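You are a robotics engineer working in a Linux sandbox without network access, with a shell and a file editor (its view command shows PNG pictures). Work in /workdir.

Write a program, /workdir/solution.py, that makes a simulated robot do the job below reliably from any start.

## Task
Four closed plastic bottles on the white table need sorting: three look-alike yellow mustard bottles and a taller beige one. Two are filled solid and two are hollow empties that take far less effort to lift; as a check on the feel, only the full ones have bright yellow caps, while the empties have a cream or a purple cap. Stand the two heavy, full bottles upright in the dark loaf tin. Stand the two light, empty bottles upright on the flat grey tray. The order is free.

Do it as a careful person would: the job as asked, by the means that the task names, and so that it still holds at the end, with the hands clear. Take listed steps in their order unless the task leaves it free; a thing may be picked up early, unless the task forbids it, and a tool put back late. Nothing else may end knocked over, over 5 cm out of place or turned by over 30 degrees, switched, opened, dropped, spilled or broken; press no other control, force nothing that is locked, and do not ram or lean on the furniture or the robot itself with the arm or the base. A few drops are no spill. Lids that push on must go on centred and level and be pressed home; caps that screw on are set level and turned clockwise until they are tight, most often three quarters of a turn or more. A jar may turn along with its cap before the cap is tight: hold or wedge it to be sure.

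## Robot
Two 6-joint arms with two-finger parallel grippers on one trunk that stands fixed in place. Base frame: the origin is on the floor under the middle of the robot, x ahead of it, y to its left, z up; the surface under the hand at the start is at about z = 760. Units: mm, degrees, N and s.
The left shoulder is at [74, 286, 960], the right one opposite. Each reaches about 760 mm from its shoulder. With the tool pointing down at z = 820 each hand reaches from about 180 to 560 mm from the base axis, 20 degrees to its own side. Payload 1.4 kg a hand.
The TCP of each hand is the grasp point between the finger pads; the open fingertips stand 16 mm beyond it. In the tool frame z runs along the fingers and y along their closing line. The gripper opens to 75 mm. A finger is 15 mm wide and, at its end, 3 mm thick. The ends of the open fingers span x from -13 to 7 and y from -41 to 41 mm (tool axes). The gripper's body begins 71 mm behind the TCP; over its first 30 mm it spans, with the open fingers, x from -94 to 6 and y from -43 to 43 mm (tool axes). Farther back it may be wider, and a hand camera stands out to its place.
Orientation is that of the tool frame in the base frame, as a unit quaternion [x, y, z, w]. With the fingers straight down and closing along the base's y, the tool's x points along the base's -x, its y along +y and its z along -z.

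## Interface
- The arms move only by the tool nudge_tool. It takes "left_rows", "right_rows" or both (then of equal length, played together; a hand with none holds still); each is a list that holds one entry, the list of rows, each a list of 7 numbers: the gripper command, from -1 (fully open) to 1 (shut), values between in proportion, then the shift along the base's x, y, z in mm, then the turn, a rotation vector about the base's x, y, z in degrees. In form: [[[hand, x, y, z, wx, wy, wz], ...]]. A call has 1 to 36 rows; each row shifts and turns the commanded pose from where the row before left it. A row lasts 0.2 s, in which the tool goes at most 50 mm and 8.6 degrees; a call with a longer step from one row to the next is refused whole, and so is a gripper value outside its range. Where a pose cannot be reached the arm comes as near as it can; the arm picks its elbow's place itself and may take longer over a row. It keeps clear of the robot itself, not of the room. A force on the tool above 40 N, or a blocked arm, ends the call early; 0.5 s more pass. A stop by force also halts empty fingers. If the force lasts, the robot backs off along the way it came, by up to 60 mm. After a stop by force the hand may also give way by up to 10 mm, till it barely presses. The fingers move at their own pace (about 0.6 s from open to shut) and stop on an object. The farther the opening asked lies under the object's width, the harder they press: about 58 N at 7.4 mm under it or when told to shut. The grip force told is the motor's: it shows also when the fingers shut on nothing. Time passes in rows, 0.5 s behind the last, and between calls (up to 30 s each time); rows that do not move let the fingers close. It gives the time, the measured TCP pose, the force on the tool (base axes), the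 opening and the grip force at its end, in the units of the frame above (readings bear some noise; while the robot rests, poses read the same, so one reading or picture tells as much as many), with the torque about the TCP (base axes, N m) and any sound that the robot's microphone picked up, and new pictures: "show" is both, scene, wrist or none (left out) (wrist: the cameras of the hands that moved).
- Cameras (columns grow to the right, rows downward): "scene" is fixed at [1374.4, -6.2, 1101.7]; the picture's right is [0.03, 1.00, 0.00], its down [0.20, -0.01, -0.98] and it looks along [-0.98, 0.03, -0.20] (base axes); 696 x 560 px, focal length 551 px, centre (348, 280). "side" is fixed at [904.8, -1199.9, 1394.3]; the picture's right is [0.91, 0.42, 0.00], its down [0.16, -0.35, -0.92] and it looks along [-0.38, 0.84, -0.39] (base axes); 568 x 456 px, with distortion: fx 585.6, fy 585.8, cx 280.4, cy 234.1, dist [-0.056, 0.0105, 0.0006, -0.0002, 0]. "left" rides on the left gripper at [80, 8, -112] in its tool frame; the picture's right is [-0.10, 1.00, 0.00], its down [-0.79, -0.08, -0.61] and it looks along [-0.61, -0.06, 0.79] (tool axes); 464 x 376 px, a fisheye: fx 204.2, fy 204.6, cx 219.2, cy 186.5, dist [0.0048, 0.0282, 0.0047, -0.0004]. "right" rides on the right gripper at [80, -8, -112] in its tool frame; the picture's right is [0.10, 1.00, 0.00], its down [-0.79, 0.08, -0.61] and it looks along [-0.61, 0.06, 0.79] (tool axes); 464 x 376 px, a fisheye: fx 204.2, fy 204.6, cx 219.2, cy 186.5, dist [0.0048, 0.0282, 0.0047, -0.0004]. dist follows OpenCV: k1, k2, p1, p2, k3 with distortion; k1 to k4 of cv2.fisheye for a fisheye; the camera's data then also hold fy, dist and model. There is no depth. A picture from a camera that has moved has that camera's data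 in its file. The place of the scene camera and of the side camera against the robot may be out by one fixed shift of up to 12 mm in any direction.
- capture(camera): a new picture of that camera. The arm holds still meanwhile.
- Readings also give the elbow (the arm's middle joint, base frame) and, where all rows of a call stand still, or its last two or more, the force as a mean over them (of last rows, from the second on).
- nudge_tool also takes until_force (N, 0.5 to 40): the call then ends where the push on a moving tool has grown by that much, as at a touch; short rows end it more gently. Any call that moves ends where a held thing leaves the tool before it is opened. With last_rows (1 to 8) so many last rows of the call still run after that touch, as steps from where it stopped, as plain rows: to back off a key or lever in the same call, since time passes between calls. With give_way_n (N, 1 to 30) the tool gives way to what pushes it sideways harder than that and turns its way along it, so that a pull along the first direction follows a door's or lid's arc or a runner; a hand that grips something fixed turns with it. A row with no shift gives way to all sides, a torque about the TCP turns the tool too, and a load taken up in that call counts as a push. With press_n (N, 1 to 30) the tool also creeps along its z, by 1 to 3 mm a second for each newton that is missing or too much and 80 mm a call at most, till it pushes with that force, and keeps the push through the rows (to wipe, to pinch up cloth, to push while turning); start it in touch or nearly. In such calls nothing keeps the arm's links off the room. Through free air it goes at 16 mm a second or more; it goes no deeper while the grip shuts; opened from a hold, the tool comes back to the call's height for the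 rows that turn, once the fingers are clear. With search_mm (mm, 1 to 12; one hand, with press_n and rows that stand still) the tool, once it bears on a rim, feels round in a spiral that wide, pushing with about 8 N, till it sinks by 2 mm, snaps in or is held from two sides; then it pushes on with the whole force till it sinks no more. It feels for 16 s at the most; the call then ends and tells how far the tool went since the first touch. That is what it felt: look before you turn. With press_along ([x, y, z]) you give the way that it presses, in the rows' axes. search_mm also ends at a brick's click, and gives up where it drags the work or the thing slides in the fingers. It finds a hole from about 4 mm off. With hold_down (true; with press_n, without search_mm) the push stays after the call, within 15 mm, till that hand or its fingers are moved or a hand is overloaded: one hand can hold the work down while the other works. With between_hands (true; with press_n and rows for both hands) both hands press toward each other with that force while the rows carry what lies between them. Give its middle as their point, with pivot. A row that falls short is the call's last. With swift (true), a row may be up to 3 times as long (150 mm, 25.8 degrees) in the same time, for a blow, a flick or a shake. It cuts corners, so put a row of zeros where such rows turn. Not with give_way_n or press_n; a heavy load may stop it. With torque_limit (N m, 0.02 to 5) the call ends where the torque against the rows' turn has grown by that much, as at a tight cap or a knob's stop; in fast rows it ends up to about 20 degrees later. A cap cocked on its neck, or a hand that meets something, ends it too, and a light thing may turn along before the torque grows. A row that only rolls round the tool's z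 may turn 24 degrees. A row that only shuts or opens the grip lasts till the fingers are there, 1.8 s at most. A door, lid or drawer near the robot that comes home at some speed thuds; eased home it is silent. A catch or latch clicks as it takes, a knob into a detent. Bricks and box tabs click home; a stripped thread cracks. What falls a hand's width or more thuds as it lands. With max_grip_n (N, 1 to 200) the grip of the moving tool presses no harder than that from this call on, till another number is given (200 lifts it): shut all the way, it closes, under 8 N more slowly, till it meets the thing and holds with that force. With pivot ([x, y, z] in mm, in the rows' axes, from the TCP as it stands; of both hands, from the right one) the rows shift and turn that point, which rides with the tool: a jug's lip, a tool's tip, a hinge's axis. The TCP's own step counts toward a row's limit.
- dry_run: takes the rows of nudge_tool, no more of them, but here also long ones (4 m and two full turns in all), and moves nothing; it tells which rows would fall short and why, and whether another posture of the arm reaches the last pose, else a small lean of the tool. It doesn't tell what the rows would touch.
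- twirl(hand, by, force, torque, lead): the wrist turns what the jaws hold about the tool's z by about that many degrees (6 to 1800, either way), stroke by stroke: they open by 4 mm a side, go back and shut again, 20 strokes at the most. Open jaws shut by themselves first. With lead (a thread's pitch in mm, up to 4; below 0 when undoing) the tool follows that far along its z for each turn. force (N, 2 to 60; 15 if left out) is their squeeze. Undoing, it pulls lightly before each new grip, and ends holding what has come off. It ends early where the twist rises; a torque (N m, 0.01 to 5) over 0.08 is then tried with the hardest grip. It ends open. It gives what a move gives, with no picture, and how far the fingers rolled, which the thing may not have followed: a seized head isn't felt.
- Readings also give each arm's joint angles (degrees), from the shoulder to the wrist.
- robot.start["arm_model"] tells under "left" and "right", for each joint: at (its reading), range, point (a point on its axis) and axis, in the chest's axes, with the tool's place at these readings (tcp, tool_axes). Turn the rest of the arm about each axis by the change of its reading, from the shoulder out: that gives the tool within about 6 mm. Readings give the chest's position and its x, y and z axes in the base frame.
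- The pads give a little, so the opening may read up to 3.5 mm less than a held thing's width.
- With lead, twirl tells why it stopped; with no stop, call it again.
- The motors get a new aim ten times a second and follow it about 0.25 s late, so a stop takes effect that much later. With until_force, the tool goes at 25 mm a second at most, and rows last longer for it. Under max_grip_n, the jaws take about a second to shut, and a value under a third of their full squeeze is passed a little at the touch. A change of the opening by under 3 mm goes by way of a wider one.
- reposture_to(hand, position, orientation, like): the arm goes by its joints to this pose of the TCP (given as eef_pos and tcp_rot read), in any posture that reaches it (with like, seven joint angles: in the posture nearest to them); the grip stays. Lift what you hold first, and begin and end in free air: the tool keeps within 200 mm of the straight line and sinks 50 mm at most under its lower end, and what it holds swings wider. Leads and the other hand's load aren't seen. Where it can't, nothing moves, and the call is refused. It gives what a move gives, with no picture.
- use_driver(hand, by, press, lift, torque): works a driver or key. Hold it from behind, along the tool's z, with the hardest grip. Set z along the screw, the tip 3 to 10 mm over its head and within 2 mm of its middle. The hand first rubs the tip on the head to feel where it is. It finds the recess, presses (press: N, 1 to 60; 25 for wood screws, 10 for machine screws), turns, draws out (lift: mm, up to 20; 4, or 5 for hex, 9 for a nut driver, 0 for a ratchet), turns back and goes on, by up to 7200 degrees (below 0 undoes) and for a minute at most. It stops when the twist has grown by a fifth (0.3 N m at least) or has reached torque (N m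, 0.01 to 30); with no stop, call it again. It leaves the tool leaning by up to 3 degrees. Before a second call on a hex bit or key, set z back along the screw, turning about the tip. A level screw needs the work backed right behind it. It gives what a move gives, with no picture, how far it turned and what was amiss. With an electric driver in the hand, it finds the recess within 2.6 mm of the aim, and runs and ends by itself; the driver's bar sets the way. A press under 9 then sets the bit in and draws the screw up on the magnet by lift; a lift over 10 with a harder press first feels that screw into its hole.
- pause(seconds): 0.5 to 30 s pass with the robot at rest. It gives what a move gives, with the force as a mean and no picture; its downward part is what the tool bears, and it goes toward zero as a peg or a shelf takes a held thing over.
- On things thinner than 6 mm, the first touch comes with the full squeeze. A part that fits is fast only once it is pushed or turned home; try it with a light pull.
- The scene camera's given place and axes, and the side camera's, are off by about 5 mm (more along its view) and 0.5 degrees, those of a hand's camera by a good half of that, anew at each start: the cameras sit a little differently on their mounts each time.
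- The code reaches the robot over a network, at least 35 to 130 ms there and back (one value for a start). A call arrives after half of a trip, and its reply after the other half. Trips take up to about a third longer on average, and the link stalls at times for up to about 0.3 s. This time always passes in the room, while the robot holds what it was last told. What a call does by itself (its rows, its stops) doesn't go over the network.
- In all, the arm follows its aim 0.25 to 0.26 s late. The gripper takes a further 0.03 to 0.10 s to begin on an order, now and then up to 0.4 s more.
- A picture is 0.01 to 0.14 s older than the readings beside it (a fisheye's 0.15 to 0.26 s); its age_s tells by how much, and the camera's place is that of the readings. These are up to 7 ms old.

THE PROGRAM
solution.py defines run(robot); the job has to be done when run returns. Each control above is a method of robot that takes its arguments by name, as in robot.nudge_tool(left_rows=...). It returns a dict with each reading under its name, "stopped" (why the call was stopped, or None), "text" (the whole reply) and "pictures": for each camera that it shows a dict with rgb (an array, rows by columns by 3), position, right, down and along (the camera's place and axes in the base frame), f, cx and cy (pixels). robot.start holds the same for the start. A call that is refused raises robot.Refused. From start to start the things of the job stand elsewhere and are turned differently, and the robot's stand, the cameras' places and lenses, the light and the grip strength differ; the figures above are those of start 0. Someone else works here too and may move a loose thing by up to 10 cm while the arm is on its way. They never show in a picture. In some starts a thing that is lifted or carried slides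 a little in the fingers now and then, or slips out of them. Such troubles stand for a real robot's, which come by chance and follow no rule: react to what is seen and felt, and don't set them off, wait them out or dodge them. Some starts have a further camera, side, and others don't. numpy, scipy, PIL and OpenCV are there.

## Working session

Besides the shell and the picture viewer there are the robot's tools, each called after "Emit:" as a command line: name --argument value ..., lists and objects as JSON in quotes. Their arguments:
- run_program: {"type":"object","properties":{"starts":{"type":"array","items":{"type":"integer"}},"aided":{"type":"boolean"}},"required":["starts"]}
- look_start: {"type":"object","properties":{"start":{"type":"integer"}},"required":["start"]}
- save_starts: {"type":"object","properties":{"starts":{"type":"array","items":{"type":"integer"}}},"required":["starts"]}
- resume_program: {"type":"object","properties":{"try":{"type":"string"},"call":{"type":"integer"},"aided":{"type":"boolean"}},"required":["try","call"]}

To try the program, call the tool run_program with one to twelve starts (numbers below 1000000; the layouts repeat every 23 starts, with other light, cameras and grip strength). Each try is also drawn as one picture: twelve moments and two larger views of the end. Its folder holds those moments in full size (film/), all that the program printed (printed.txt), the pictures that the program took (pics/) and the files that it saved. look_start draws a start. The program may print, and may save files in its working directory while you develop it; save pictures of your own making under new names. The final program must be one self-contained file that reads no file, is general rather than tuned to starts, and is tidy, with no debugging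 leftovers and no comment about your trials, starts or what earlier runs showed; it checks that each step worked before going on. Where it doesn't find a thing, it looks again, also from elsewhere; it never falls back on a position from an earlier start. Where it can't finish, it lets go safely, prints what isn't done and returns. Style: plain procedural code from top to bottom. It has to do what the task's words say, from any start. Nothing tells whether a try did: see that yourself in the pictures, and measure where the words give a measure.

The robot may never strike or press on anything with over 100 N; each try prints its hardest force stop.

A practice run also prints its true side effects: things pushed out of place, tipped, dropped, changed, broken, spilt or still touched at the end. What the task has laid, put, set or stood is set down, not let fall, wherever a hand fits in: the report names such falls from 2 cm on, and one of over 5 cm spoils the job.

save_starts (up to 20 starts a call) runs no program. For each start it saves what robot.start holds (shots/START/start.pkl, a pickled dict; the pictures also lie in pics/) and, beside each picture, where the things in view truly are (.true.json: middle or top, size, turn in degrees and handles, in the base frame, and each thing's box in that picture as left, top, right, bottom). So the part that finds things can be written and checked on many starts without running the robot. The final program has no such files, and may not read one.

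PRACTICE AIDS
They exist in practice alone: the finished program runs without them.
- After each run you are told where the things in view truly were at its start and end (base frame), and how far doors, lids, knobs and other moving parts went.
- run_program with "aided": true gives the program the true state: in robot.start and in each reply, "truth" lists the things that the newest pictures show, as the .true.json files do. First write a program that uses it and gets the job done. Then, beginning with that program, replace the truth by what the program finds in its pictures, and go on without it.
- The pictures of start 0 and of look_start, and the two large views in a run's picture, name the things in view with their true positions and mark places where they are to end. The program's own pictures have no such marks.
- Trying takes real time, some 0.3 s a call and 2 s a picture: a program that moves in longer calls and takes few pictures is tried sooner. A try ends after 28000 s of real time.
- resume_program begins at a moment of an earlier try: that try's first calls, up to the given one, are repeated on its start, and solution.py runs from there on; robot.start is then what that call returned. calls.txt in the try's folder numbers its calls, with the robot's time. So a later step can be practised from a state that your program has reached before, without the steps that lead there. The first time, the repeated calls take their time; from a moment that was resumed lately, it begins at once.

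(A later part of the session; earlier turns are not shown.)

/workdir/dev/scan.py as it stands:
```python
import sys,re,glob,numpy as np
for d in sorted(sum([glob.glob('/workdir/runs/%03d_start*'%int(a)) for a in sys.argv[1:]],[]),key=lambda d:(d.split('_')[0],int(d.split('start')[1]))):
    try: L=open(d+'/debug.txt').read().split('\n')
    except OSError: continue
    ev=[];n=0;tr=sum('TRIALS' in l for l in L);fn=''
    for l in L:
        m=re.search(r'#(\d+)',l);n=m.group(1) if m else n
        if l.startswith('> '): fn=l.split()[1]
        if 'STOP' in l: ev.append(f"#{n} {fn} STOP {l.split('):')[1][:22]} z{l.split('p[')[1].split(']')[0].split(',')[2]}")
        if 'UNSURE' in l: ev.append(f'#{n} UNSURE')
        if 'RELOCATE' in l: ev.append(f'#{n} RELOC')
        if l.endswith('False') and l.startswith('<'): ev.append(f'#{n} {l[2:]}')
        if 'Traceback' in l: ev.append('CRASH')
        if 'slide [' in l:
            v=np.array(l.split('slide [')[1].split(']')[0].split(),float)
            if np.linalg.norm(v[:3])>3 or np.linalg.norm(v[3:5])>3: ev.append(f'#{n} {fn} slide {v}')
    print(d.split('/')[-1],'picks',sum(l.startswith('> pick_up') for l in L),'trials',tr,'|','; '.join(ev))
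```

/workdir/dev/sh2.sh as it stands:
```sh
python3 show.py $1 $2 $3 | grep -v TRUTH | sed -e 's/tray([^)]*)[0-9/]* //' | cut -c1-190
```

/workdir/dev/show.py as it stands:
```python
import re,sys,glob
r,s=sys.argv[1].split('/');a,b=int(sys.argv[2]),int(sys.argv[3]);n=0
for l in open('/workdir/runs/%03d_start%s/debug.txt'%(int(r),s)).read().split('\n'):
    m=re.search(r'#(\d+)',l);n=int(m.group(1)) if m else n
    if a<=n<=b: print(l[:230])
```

Emit:
run_program --starts '[15,22,33,303,308,205,309,310,311,312,313,314]' --aided true

```text
start 15: the program ran to its end; ended at 506 s after 352 calls; force stops 0; side effects: none; picture: runs/018_start15/film.png
truly, at the start (base frame, mm): cleanser bottle middle [515.0, 25.0, 881.0], turned 129.0 degrees; object tray middle [437.0, -292.0, 771.0], turned -100.0 degrees; mild mustard bottle middle [395.0, 63.0, 840.0], turned 15.0 degrees; loaf tin top [570.0, 323.0, 764.0], turned 2.0 degrees; mustard bottle middle [579.0, 185.0, 840.0], turned 51.0 degrees; honey mustard bottle middle [614.0, 38.0, 840.0], turned -85.0 degrees; nozzle cap middle [395.0, 63.0, 929.0], turned 15.0 degrees; cleanser cap middle [515.0, 25.0, 995.0], turned 129.0 degrees; nozzle cap middle [579.0, 185.0, 929.0], turned 51.0 degrees; nozzle cap middle [614.0, 38.0, 929.0], turned -85.0 degrees; loaf tin middle [570.0, 323.0, 795.0], turned 2.0 degrees
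truly, at the end (base frame, mm): cleanser bottle middle [469.0, -370.0, 885.0], turned 79.0 degrees; object tray middle [437.0, -292.0, 771.0], turned -100.0 degrees; mild mustard bottle middle [623.0, 334.0, 844.0], turned -3.0 degrees; loaf tin top [570.0, 323.0, 764.0], turned 2.0 degrees; mustard bottle middle [524.0, 319.0, 844.0], turned -11.0 degrees; honey mustard bottle middle [439.0, -223.0, 844.0], turned -168.0 degrees; cleanser cap middle [469.0, -370.0, 999.0], turned 79.0 degrees; nozzle cap middle [524.0, 319.0, 933.0], turned -11.0 degrees; nozzle cap middle [439.0, -223.0, 933.0], turned -168.0 degrees; nozzle cap middle [623.0, 334.0, 933.0], turned -3.0 degrees; loaf tin middle [570.0, 323.0, 795.0], turned 2.0 degrees
truly, parts that move: scale power button slides from 0 (shut) to 2 (open) mm: -0 at the start, -0 to -0 on the way, -0 at the end; kitchen scale tare button slides from 0 (shut) to 2 (open) mm: -0 at the start, -0 to -0 on the way, -0 at the end

start 22: the program ran to its end; ended at 633 s after 423 calls; force stops 0; side effects: none; picture: runs/018_start22/film.png
truly, at the start (base frame, mm): cleanser bottle middle [461.0, 48.0, 881.0], turned 148.0 degrees; object tray middle [633.0, -242.0, 771.0], turned 176.0 degrees; mild mustard bottle middle [547.0, 151.0, 840.0], turned 176.0 degrees; loaf tin top [667.0, 423.0, 764.0], turned -92.0 degrees; mustard bottle middle [478.0, 259.0, 840.0], turned -128.0 degrees; honey mustard bottle middle [624.0, 14.0, 840.0], turned 3.0 degrees; cleanser cap middle [461.0, 48.0, 995.0], turned 148.0 degrees; nozzle cap middle [478.0, 259.0, 929.0], turned -128.0 degrees; nozzle cap middle [547.0, 151.0, 929.0], turned 176.0 degrees; nozzle cap middle [624.0, 14.0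, 929.0], turned 3.0 degrees
truly, at the end (base frame, mm): cleanser bottle middle [714.0, -268.0, 885.0], turned 101.0 degrees; object tray middle [633.0, -242.0, 771.0], turned 176.0 degrees; mild mustard bottle middle [665.0, 369.0, 844.0], turned -127.0 degrees; mustard bottle middle [660.0, 472.0, 844.0], turned -64.0 degrees; honey mustard bottle middle [571.0, -226.0, 844.0], turned 59.0 degrees; nozzle cap middle [571.0, -226.0, 933.0], turned 59.0 degrees; nozzle cap middle [665.0, 369.0, 933.0], turned -127.0 degrees; nozzle cap middle [660.0, 472.0, 933.0], turned -64.0 degrees; cleanser cap middle [714.0, -268.0, 999.0], turned 101.0 degrees
truly, parts that move: scale power button slides from 0 (shut) to 2 (open) mm: -0 at the start, -0 to -0 on the way, -0 at the end; kitchen scale tare button slides from 0 (shut) to 2 (open) mm: -0 at the start, -0 to -0 on the way, -0 at the end
A bottle has slid in the left hand.

start 33: the program ran to its end; ended at 648 s after 425 calls; force stops 0; side effects: none; picture: runs/018_start33/film.png
truly, at the start (base frame, mm): cleanser bottle middle [412.0, -5.0, 881.0], turned -89.0 degrees; object tray middle [528.0, -292.0, 771.0], turned 108.0 degrees; mild mustard bottle middle [334.0, 139.0, 840.0], turned -60.0 degrees; loaf tin top [435.0, 410.0, 764.0], turned -125.0 degrees; mustard bottle middle [531.0, 195.0, 840.0], turned -59.0 degrees; honey mustard bottle middle [668.0, 83.0, 840.0], turned -136.0 degrees; nozzle cap middle [334.0, 139.0, 929.0], turned -60.0 degrees; cleanser cap middle [412.0, -5.0, 995.0], turned -89.0 degrees; nozzle cap middle [531.0, 195.0, 929.0], turned -59.0 degrees; loaf tin middle [435.0, 410.0, 795.0], turned -125.0 degrees; nozzle cap middle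 [668.0, 83.0, 929.0], turned -136.0 degrees
truly, at the end (base frame, mm): cleanser bottle middle [572.0, -364.0, 885.0], turned -160.0 degrees; object tray middle [528.0, -292.0, 771.0], turned 108.0 degrees; mild mustard bottle middle [468.0, 454.0, 844.0], turned 18.0 degrees; loaf tin top [435.0, 410.0, 764.0], turned -125.0 degrees; mustard bottle middle [414.0, 371.0, 844.0], turned 63.0 degrees; honey mustard bottle middle [485.0, -217.0, 844.0], turned -163.0 degrees; nozzle cap middle [414.0, 371.0, 933.0], turned 63.0 degrees; cleanser cap middle [572.0, -364.0, 999.0], turned -160.0 degrees; nozzle cap middle [468.0, 454.0, 933.0], turned 18.0 degrees; nozzle cap middle [485.0, -217.0, 933.0], turned -163.0 degrees; loaf tin middle [435.0, 410.0, 795.0], turned -125.0 degrees
truly, parts that move: scale power button slides from 0 (shut) to 2 (open) mm: -0 at the start, -0 to -0 on the way, -0 at the end; kitchen scale tare button slides from 0 (shut) to 2 (open) mm: -0 at the start, -0 to -0 on the way, -0 at the end
A bottle has slid in the left hand.

start 303: the program ran to its end; ended at 552 s after 374 calls; force stops 0; side effects: none; picture: runs/018_start303/film.png
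truly, at the start (base frame, mm): cleanser bottle middle [590.0, -226.0, 881.0], turned -15.0 degrees; object tray middle [546.0, -462.0, 771.0], turned -176.0 degrees; mild mustard bottle middle [408.0, -17.0, 840.0], turned -151.0 degrees; loaf tin top [445.0, 233.0, 764.0], turned 89.0 degrees; mustard bottle middle [542.0, 12.0, 840.0], turned -178.0 degrees; honey mustard bottle middle [679.0, 13.0, 840.0], turned 45.0 degrees; nozzle cap middle [408.0, -17.0, 929.0], turned -151.0 degrees; cleanser cap middle [590.0, -226.0, 995.0], turned -15.0 degrees; loaf tin middle [445.0, 233.0, 795.0], turned 89.0 degrees; nozzle cap middle [542.0, 12.0, 929.0], turned -178.0 degrees; nozzle cap middle [679.0, 13.0, 929.0], turned 45.0 degrees
truly, at the end (base frame, mm): cleanser bottle middle [615.0, -482.0, 885.0], turned -49.0 degrees; object tray middle [546.0, -462.0, 771.0], turned -176.0 degrees; mild mustard bottle middle [448.0, 286.0, 844.0], turned 117.0 degrees; loaf tin top [445.0, 233.0, 764.0], turned 89.0 degrees; mustard bottle middle [443.0, 186.0, 844.0], turned -114.0 degrees; honey mustard bottle middle [469.0, -455.0, 844.0], turned -80.0 degrees; nozzle cap middle [469.0, -455.0, 933.0], turned -80.0 degrees; nozzle cap middle [448.0, 286.0, 933.0], turned 117.0 degrees; cleanser cap middle [615.0, -482.0, 999.0], turned -49.0 degrees; nozzle cap middle [443.0, 186.0, 933.0], turned -114.0 degrees; loaf tin middle [445.0, 233.0, 795.0], turned 89.0 degrees
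truly, parts that move: scale power button slides from 0 (shut) to 2 (open) mm: -0 at the start, -0 to -0 on the way, -0 at the end; kitchen scale tare button slides from 0 (shut) to 2 (open) mm: -0 at the start, -0 to -0 on the way, -0 at the end

start 308: the program ran to its end; ended at 601 s after 324 calls; force stops 0; side effects: none; picture: runs/018_start308/film.png
truly, at the start (base frame, mm): cleanser bottle middle [470.0, 10.0, 881.0], turned -147.0 degrees; object tray middle [613.0, -245.0, 771.0], turned -95.0 degrees; mild mustard bottle middle [527.0, 209.0, 840.0], turned -141.0 degrees; loaf tin top [417.0, 435.0, 764.0], turned -76.0 degrees; mustard bottle middle [661.0, 344.0, 840.0], turned -16.0 degrees; honey mustard bottle middle [706.0, 115.0, 840.0], turned -63.0 degrees; cleanser cap middle [470.0, 10.0, 995.0], turned -147.0 degrees; nozzle cap middle [527.0, 209.0, 929.0], turned -141.0 degrees; loaf tin middle [417.0, 435.0, 795.0], turned -76.0 degrees; nozzle cap middle [661.0, 344.0, 929.0], turned -16.0 degrees; nozzle cap middle [706.0, 115.0, 929.0], turned -63.0 degrees
truly, at the end (base frame, mm): cleanser bottle middle [625.0, -329.0, 885.0], turned 176.0 degrees; object tray middle [613.0, -245.0, 771.0], turned -95.0 degrees; mild mustard bottle middle [411.0, 496.0, 844.0], turned -108.0 degrees; loaf tin top [417.0, 435.0, 764.0], turned -76.0 degrees; mustard bottle middle [433.0, 393.0, 844.0], turned 79.0 degrees; honey mustard bottle middle [577.0, -172.0, 844.0], turned -94.0 degrees; nozzle cap middle [433.0, 393.0, 933.0], turned 79.0 degrees; nozzle cap middle [411.0, 496.0, 933.0], turned -108.0 degrees; cleanser cap middle [625.0, -329.0, 999.0], turned 176.0 degrees; nozzle cap middle [577.0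, -172.0, 933.0], turned -94.0 degrees; loaf tin middle [417.0, 435.0, 795.0], turned -76.0 degrees

start 205: the program ran to its end; ended at 553 s after 375 calls; force stops 0; side effects: none; picture: runs/018_start205/film.png
truly, at the start (base frame, mm): cleanser bottle middle [550.0, -70.0, 881.0], turned 42.0 degrees; object tray middle [544.0, -399.0, 771.0], turned -28.0 degrees; mild mustard bottle middle [377.0, 20.0, 840.0], turned -72.0 degrees; loaf tin top [498.0, 333.0, 764.0], turned 178.0 degrees; mustard bottle middle [661.0, 95.0, 840.0], turned -165.0 degrees; honey mustard bottle middle [724.0, -60.0, 840.0], turned 19.0 degrees; nozzle cap middle [377.0, 20.0, 929.0], turned -72.0 degrees; cleanser cap middle [550.0, -70.0, 995.0], turned 42.0 degrees; nozzle cap middle [661.0, 95.0, 929.0], turned -165.0 degrees; loaf tin middle [498.0, 333.0, 795.0], turned 178.0 degrees; nozzle cap middle [724.0, -60.0, 929.0], turned 19.0 degrees
truly, at the end (base frame, mm): cleanser bottle middle [605.0, -455.0, 885.0], turned 38.0 degrees; object tray middle [544.0, -399.0, 771.0], turned -28.0 degrees; mild mustard bottle middle [550.0, 329.0, 844.0], turned 27.0 degrees; loaf tin top [498.0, 333.0, 764.0], turned 178.0 degrees; mustard bottle middle [447.0, 335.0, 844.0], turned 143.0 degrees; honey mustard bottle middle [493.0, -367.0, 844.0], turned 42.0 degrees; nozzle cap middle [447.0, 335.0, 933.0], turned 143.0 degrees; nozzle cap middle [493.0, -367.0, 933.0], turned 42.0 degrees; nozzle cap middle [550.0, 329.0, 933.0], turned 27.0 degrees; cleanser cap middle [605.0, -455.0, 999.0], turned 38.0 degrees; loaf tin middle [498.0, 333.0, 795.0], turned 178.0 degrees
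truly, parts that move: scale power button slides from 0 (shut) to 2 (open) mm: -0 at the start, -0 to -0 on the way, -0 at the end; kitchen scale tare button slides from 0 (shut) to 2 (open) mm: -0 at the start, -0 to -0 on the way, -0 at the end

start 309: the program ran to its end; ended at 534 s after 372 calls; force stops 0; side effects: none; picture: runs/018_start309/film.png
truly, at the start (base frame, mm): cleanser bottle middle [412.0, -5.0, 881.0], turned -89.0 degrees; object tray middle [528.0, -292.0, 771.0], turned 108.0 degrees; mild mustard bottle middle [334.0, 139.0, 840.0], turned -60.0 degrees; loaf tin top [435.0, 410.0, 764.0], turned -125.0 degrees; mustard bottle middle [531.0, 195.0, 840.0], turned -59.0 degrees; honey mustard bottle middle [668.0, 83.0, 840.0], turned -136.0 degrees; nozzle cap middle [334.0, 139.0, 929.0], turned -60.0 degrees; cleanser cap middle [412.0, -5.0, 995.0], turned -89.0 degrees; nozzle cap middle [531.0, 195.0, 929.0], turned -59.0 degrees; loaf tin middle [435.0, 410.0, 795.0], turned -125.0 degrees; nozzle cap middle [668.0, 83.0, 929.0], turned -136.0 degrees
truly, at the end (base frame, mm): cleanser bottle middle [571.0, -367.0, 885.0], turned -160.0 degrees; object tray middle [528.0, -292.0, 771.0], turned 108.0 degrees; mild mustard bottle middle [411.0, 372.0, 844.0], turned 60.0 degrees; loaf tin top [435.0, 410.0, 764.0], turned -125.0 degrees; mustard bottle middle [471.0, 455.0, 844.0], turned 20.0 degrees; honey mustard bottle middle [533.0, -226.0, 844.0], turned 145.0 degrees; nozzle cap middle [411.0, 372.0, 933.0], turned 60.0 degrees; nozzle cap middle [471.0, 455.0, 933.0], turned 20.0 degrees; cleanser cap middle [571.0, -367.0, 999.0], turned -160.0 degrees; nozzle cap middle [533.0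, -226.0, 933.0], turned 145.0 degrees; loaf tin middle [435.0, 410.0, 795.0], turned -125.0 degrees
truly, parts that move: scale power button slides from 0 (shut) to 2 (open) mm: -0 at the start, -0 to -0 on the way, -0 at the end; kitchen scale tare button slides from 0 (shut) to 2 (open) mm: -0 at the start, -0 to -0 on the way, -0 at the end

start 310: the program ran to its end; ended at 569 s after 379 calls; force stops 0; side effects: none; picture: runs/018_start310/film.png
truly, at the start (base frame, mm): cleanser bottle middle [436.0, 93.0, 881.0], turned -170.0 degrees; object tray middle [574.0, -147.0, 771.0], turned -4.0 degrees; mild mustard bottle middle [441.0, 210.0, 840.0], turned 83.0 degrees; loaf tin top [461.0, 443.0, 764.0], turned 154.0 degrees; mustard bottle middle [534.0, 259.0, 840.0], turned 104.0 degrees; honey mustard bottle middle [627.0, 139.0, 840.0], turned 52.0 degrees; nozzle cap middle [441.0, 210.0, 929.0], turned 83.0 degrees; cleanser cap middle [436.0, 93.0, 995.0], turned -170.0 degrees; nozzle cap middle [534.0, 259.0, 929.0], turned 104.0 degrees; loaf tin middle [461.0, 443.0, 795.0], turned 154.0 degrees; nozzle cap middle [627.0, 139.0, 929.0], turned 52.0 degrees
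truly, at the end (base frame, mm): cleanser bottle middle [646.0, -193.0, 885.0], turned 170.0 degrees; object tray middle [574.0, -147.0, 771.0], turned -4.0 degrees; mild mustard bottle middle [504.0, 418.0, 844.0], turned 122.0 degrees; loaf tin top [461.0, 443.0, 764.0], turned 154.0 degrees; mustard bottle middle [416.0, 467.0, 844.0], turned 124.0 degrees; honey mustard bottle middle [500.0, -91.0, 844.0], turned -5.0 degrees; nozzle cap middle [416.0, 467.0, 933.0], turned 124.0 degrees; nozzle cap middle [504.0, 418.0, 933.0], turned 122.0 degrees; cleanser cap middle [646.0, -193.0, 999.0], turned 170.0 degrees; loaf tin middle [461.0, 443.0, 795.0], turned 154.0 degrees; nozzle cap middle [500.0, -91.0, 933.0], turned -5.0 degrees
truly, parts that move: scale power button slides from 0 (shut) to 2 (open) mm: -0 at the start, -0 to -0 on the way, -0 at the end; kitchen scale tare button slides from 0 (shut) to 2 (open) mm: -0 at the start, -0 to -0 on the way, -0 at the end

start 311: the program ran to its end; ended at 554 s after 358 calls; force stops 0; side effects: none; picture: runs/018_start311/film.png
truly, at the start (base frame, mm): cleanser bottle middle [448.0, 99.0, 881.0], turned 13.0 degrees; object tray middle [498.0, -125.0, 771.0], turned 179.0 degrees; mild mustard bottle middle [342.0, 361.0, 840.0], turned 11.0 degrees; loaf tin top [461.0, 488.0, 764.0], turned -2.0 degrees; mustard bottle middle [498.0, 219.0, 840.0], turned -97.0 degrees; honey mustard bottle middle [711.0, 96.0, 840.0], turned -126.0 degrees; nozzle cap middle [342.0, 361.0, 929.0], turned 11.0 degrees; cleanser cap middle [448.0, 99.0, 995.0], turned 13.0 degrees; nozzle cap middle [498.0, 219.0, 929.0], turned -97.0 degrees; loaf tin middle [461.0, 488.0, 795.0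], turned -2.0 degrees; nozzle cap middle [711.0, 96.0, 929.0], turned -126.0 degrees
truly, at the end (base frame, mm): cleanser bottle middle [568.0, -171.0, 885.0], turned -2.0 degrees; object tray middle [498.0, -125.0, 771.0], turned 179.0 degrees; mild mustard bottle middle [517.0, 484.0, 844.0], turned 28.0 degrees; loaf tin top [461.0, 488.0, 764.0], turned -1.0 degrees; mustard bottle middle [411.0, 488.0, 844.0], turned -156.0 degrees; honey mustard bottle middle [432.0, -109.0, 844.0], turned -119.0 degrees; nozzle cap middle [411.0, 488.0, 933.0], turned -156.0 degrees; nozzle cap middle [517.0, 484.0, 933.0], turned 28.0 degrees; cleanser cap middle [568.0, -171.0, 999.0], turned -2.0 degrees; nozzle cap middle [432.0, -109.0, 933.0], turned -119.0 degrees; loaf tin middle [461.0, 488.0, 795.0], turned -1.0 degrees
truly, parts that move: kitchen scale tare button slides from 0 (shut) to 2 (open) mm: -0 at the start, -0 to -0 on the way, -0 at the end; scale power button slides from 0 (shut) to 2 (open) mm: -0 at the start, -0 to -0 on the way, -0 at the end

start 312: the program ran to its end; ended at 525 s after 358 calls; force stops 0; side effects: none; picture: runs/018_start312/film.png
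truly, at the start (base frame, mm): cleanser bottle middle [517.0, 73.0, 881.0], turned -106.0 degrees; object tray middle [455.0, -202.0, 771.0], turned -78.0 degrees; mild mustard bottle middle [424.0, 155.0, 840.0], turned 105.0 degrees; loaf tin top [518.0, 573.0, 764.0], turned 140.0 degrees; mustard bottle middle [570.0, 227.0, 840.0], turned -59.0 degrees; honey mustard bottle middle [669.0, 138.0, 840.0], turned 75.0 degrees; nozzle cap middle [424.0, 155.0, 929.0], turned 105.0 degrees; cleanser cap middle [517.0, 73.0, 995.0], turned -106.0 degrees; nozzle cap middle [570.0, 227.0, 929.0], turned -59.0 degrees; nozzle cap middle [669.0, 138.0, 929.0], turned 75.0 degrees
truly, at the end (base frame, mm): cleanser bottle middle [495.0, -279.0, 885.0], turned -166.0 degrees; object tray middle [455.0, -202.0, 771.0], turned -78.0 degrees; mild mustard bottle middle [566.0, 538.0, 844.0], turned 170.0 degrees; loaf tin top [518.0, 573.0, 764.0], turned 140.0 degrees; mustard bottle middle [486.0, 601.0, 844.0], turned -18.0 degrees; honey mustard bottle middle [440.0, -140.0, 844.0], turned 16.0 degrees; cleanser cap middle [495.0, -279.0, 999.0], turned -166.0 degrees; nozzle cap middle [440.0, -140.0, 933.0], turned 16.0 degrees; nozzle cap middle [486.0, 601.0, 933.0], turned -18.0 degrees; nozzle cap middle [566.0, 538.0, 933.0], turned 170.0 degrees; loaf tin middle [518.0, 573.0, 795.0], turned 140.0 degrees
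truly, parts that move: kitchen scale tare button slides from 0 (shut) to 2 (open) mm: -0 at the start, -0 to -0 on the way, -0 at the end

start 313: the program ran to its end; ended at 543 s after 371 calls; force stops 0; side effects: none; picture: runs/018_start313/film.png
truly, at the start (base frame, mm): cleanser bottle middle [432.0, -81.0, 881.0], turned -154.0 degrees; object tray middle [522.0, -435.0, 771.0], turned 82.0 degrees; mild mustard bottle middle [386.0, 58.0, 840.0], turned 61.0 degrees; loaf tin top [533.0, 375.0, 764.0], turned 90.0 degrees; mustard bottle middle [616.0, 172.0, 840.0], turned -27.0 degrees; honey mustard bottle middle [750.0, -82.0, 840.0], turned 21.0 degrees; cleanser cap middle [432.0, -81.0, 995.0], turned -154.0 degrees; nozzle cap middle [386.0, 58.0, 929.0], turned 61.0 degrees; nozzle cap middle [616.0, 172.0, 929.0], turned -27.0 degrees; loaf tin middle [533.0, 375.0, 795.0], turned 90.0 degrees
truly, at the end (base frame, mm): cleanser bottle middle [531.0, -521.0, 885.0], turned 172.0 degrees; object tray middle [522.0, -435.0, 771.0], turned 82.0 degrees; mild mustard bottle middle [532.0, 326.0, 844.0], turned -117.0 degrees; loaf tin top [533.0, 375.0, 764.0], turned 90.0 degrees; mustard bottle middle [535.0, 431.0, 844.0], turned 62.0 degrees; honey mustard bottle middle [550.0, -377.0, 844.0], turned -47.0 degrees; cleanser cap middle [531.0, -521.0, 999.0], turned 172.0 degrees; nozzle cap middle [532.0, 326.0, 933.0], turned -117.0 degrees; nozzle cap middle [535.0, 431.0, 933.0], turned 62.0 degrees; nozzle cap middle [550.0, -377.0, 933.0], turned -47.0 degrees; loaf tin middle [533.0, 375.0, 795.0], turned 90.0 degrees
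truly, parts that move: scale power button slides from 0 (shut) to 2 (open) mm: -0 at the start, -0 to -0 on the way, -0 at the end; kitchen scale tare button slides from 0 (shut) to 2 (open) mm: -0 at the start, -0 to -0 on the way, -0 at the end

start 314: the program ran to its end; ended at 526 s after 367 calls; force stops 0; side effects: none; picture: runs/018_start314/film.png
truly, at the start (base frame, mm): cleanser bottle middle [515.0, 25.0, 881.0], turned 129.0 degrees; object tray middle [437.0, -292.0, 771.0], turned -100.0 degrees; mild mustard bottle middle [395.0, 63.0, 840.0], turned 15.0 degrees; mustard bottle middle [579.0, 185.0, 840.0], turned 51.0 degrees; honey mustard bottle middle [614.0, 38.0, 840.0], turned -85.0 degrees; nozzle cap middle [395.0, 63.0, 929.0], turned 15.0 degrees; cleanser cap middle [515.0, 25.0, 995.0], turned 129.0 degrees; nozzle cap middle [579.0, 185.0, 929.0], turned 51.0 degrees; nozzle cap middle [614.0, 38.0, 929.0], turned -85.0 degrees; loaf tin middle [570.0, 323.0, 795.0], turned 2.0 degrees
truly, at the end (base frame, mm): cleanser bottle middle [467.0, -370.0, 885.0], turned 80.0 degrees; object tray middle [437.0, -292.0, 771.0], turned -100.0 degrees; mild mustard bottle middle [616.0, 333.0, 844.0], turned -2.0 degrees; loaf tin top [570.0, 323.0, 764.0], turned 2.0 degrees; mustard bottle middle [518.0, 322.0, 844.0], turned 37.0 degrees; honey mustard bottle middle [437.0, -224.0, 844.0], turned -170.0 degrees; cleanser cap middle [467.0, -370.0, 999.0], turned 80.0 degrees; nozzle cap middle [518.0, 322.0, 933.0], turned 37.0 degrees; nozzle cap middle [437.0, -224.0, 933.0], turned -170.0 degrees; nozzle cap middle [616.0, 333.0, 933.0], turned -2.0 degrees; loaf tin middle [570.0, 323.0, 795.0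], turned 2.0 degrees
truly, parts that move: scale power button slides from 0 (shut) to 2 (open) mm: -0 at the start, -0 to -0 on the way, -0 at the end; kitchen scale tare button slides from 0 (shut) to 2 (open) mm: -0 at the start, -0 to -0 on the way, -0 at the end
```

```bash
cd /workdir/dev && mkdir -p v32 && cp p?_*.py v32/ && python3 scan.py 18 | cut -c1-500; wc -l t42.out; grep -v "^OK   4" t42.out
```

```text
018_start15 picks 4 trials 1 | #59 RELOC; #63 home_in slide [ 5.   1.  -0.9 -2.6  0.4 -2.1]; #314 home_in slide [-1.4 -2.5  2.7  2.  -1.6 -0.2]
018_start22 picks 5 trials 2 | #302 RELOC; #306 lift slide [61.9  9.1 -8.3  4.2  5.   5.4]; #306 lift False; #306 pick_up False
018_start33 picks 5 trials 2 | #131 RELOC; #135 lift slide [47.6  1.9 40.6  3.1  2.1  4.9]; #135 lift False; #135 pick_up False; #197 RELOC; #201 home_in slide [ 3.4  3.1  3.1 -4.3 -0.3 -3.7]; #312 home_in slide [ 3.   0.  -1.5 -0.6  1.3 -0.7]
018_start205 picks 4 trials 0 | 
018_start303 picks 4 trials 2 | #133 RELOC; #160 RELOC; #164 home_in slide [ 1.9 -0.4 -0.3 -3.8  2.2 -2.8]
018_start308 picks 4 trials 9 | #146 set_down slide [ 2.1 -0.  -3.4 -0.   1.7 -0. ]
018_start309 picks 4 trials 0 | 
018_start310 picks 4 trials 1 | #157 RELOC; #161 home_in slide [-2.2 -1.3  2.   4.2 -0.7  0.9]
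018_start311 picks 5 trials 2 | #18 RELOC; #22 home_in False; #22 pick_up False
018_start312 picks 4 trials 2 | #9 RELOC; #45 lift STOP  the arm was blocked;  z 1061.7; #68 home_in slide [-2.1 -1.9  1.6  1.6 -0.6  0.3]; #171 set_down slide [ 2.4  0.4 -3.7 -1.2  2.1 -0.9]; #253 home_in slide [ 2.1  0.5 -3.6 -0.6  1.9 -0.3]
018_start313 picks 4 trials 1 | #152 RELOC; #156 home_in slide [ 3.7 -1.7  6.4  4.7 -2.7  3.9]
018_start314 picks 4 trials 1 | 
18 t42.out
```

```bash
cd /workdir/dev; pkill -f t42.py; wc -l t42.out; grep -vc "OK 4" t42.out; cat mk.sh; sh mk.sh final; wc -l /workdir/solution.py; grep -n "truth\|open(\|imwrite\|pickle\|debug\|DEBUG" /workdir/solution.py | head
```

```text
18 t42.out
18
cd /workdir/dev; cat p1_head.py p2_see.py p3_look.py p4_plan.py p5_job.py > core.py
if [ "$1" = final ]; then cp core.py ../solution.py; else cat core.py p9_debug.py > ../solution.py; fi
python3 -c "import sys;sys.path.insert(0,'..');import solution" && wc -l core.py
1239 core.py
1239 /workdir/solution.py
```

```bash
cd /workdir/dev; sh sh2.sh 18/311 8 24 | cut -c1-220
```

```text
      #9 t14 r g-1 n9 d[ -10.1 -188.1   -0.3    0.5   -2.1    4.4] p[368.0, -377.1, 1129.3] F[-1.96, 2.13, -4.18] op 75.3  
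   mount [ 0.3 -0.4  0.9]
   judge [0.0, 0.0, 0.0, 0.0] [0.64, 0.17, 0.24] [False, False, True, True]
   look #12  tin(453,491,0.0;-1,0.0)182/223 tall(441,100,0.0;-168,0.0)459/547 must(705,98,0.0;-126,0.0)369/388 mustF(491,221,0.0;-97,0.0)265/282 mustF(335,373,0.0;-25,0.0)122/193
         left 313/330 news [-7.5  6.6 -4.6  0.3  2.6  0.9] tool [ 373.8  196.2 1126.9   -8.8   -0.6   35.9] 
         left 304/331 news [-9.4 -1.8 -4.2 -2.1  2.2  0.8] tool [ 361.3  378.2 1128.4  -14.2   -2.1   39.5] 
         right 261/310 news [-6.8 -1.5  9.6 -0.7 -0.2  2.3] tool [ 373.3 -193.4 1139.9   12.9   -0.7   37.9] 
         right 218/283 news [-2.2 -0.8  5.3 -0.7 -1.2  2.5] tool [ 365.8 -377.9 1134.6   16.8   -1.1   41.5] 
< survey True
> choose_transfer  [194s]
< choose_transfer [right tall(441,100,0.0;-168,0.0) [  -2.1   -1.4  230.5 -146.8    0.    57.4]]
> pick_up  right tall(441,100,0.0;-168,0.0) [  -2.1   -1.4  230.5 -146.8    0.    57.4] [384s]
> travel  right [ 442.6  102.1 1050.5   45.6    0.    57.4] [384s]
      #13 t49 r g-1 n20 d[ 77.5 480.8 -90.6   8.6 -13.3  29. ] p[444.9, 98.4, 1039.7] F[-4.49, -5.3, -2.57] op 75.3  
< travel True
> heft  right [415s]
      #14 t51 r g-1 n7 d[ 0.  0. 18.  0.  0.  0.] p[446.7, 100.4, 1059.0] F[-3.86, -5.28, -3.4] op 75.3  
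      #15 t52 r g-1 n7 d[  0.   0. -18.   0.   0.   0.] p[446.8, 102.3, 1045.2] F[1.35, 0.33, 2.29] op 75.3  
< heft 0.55
> home_in  right tall(441,100,0.0;-168,0.0) [  -2.1   -1.4  230.5 -146.8    0.    57.4] [60.00 24.00 0] [417s]
      #16 t54 r g-1 n3 d[-1.3  1.4 -6.5  0.   0.1 -0.5] p[446.0, 102.9, 1036.0] F[1.56, 0.9, 2.08] op 75.3  
      #17 t55 r g-1 n3 d[-0.5  0.8  2.7 -0.1 -0.2 -0.2] p[444.7, 104.1, 1035.6] F[-2.44, -3.62, -1.7] op 75.3  
      #18 t56 r g-1 n3 d[ 0.8 -0.4  3.1 -0.1 -0.   0.1] p[445.1, 104.1, 1039.3] F[-4.29, -5.08, -3.82] op 75.3  
   TRIALS 11 {-1: 689, 5: 777} RELOCATE
   look #22  tin(453,490,0.0;-1,0.0)145/189 tall(441,100,0.0;-167,0.0)299/389 must(705,98,0.0;-125,0.0)296/318 mustF(491,221,0.0;-98,0.0)210/226 mustF(334,363,0.0;12,0.0)190/210
         right 298/366 news [-4.1  1.8 -8.7 -0.7  0.4 -0.2] tool [ 438.1  104.4 1042.4   45.2   -0.2   56.6] 
         left 305/330 news [ 0.6 -0.9  0.2  0.1  0.1  0.1] tool [ 361.8  377.8 1128.8  -14.    -2.    39.5] 
< home_in False
< pick_up False
> let_go  right tall(441,100,0.0;-167,0.0) [527s]
      #23 t78 r g-1 n5 d[0. 0. 0. 0. 0. 0.] p[445.6, 105.2, 1041.8] F[-1.95, -2.97, -1.5] op 75.3  
      #24 t79 r g-1 n4 d[ 0.  -0.  13.7 -0.   0.  -0. ] p[445.4, 104.2, 1055.6] F[-5.13, -5.6, -3.46] op 75.3  
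```

```bash
cd /workdir/dev; head -5 t42.out | cut -c1-200; ls /workdir; ls /workdir/tries 2>/dev/null | tail -3
```

```text
OK   4 layout 0 tall->[344. -93.] tall/r/tray/0.3 mild/l/tin/0.4 honey/r/tray/0.2 must/l/tin/0.3
OK   4 layout 1 tin->[565. 422.] tall/r/tray/0.3 honey/r/tray/0.3 mild/l/tin/0.4 must/l/tin/0.4
OK   4 layout 2 tin->[484. 348.] tall/r/tray/0.3 honey/r/tray/0.3 must/l/tin/0.6 mild/l/tin/0.3
OK   4 layout 3 tin->[513. 460.] tall/r/tray/0.2 mild/l/tin/0.3 must/l/tin/0.3 honey/l/tray/0.2
OK   4 layout 4 tall->[ 543. -185.] tall/r/tray/0.3 mild/l/tin/0.4 must/r/tin/0.3 honey/r/tray/0.3
crops.py
dev
pics
runs
sheet.py
shots
solution.py
start0
tab.py
view
```

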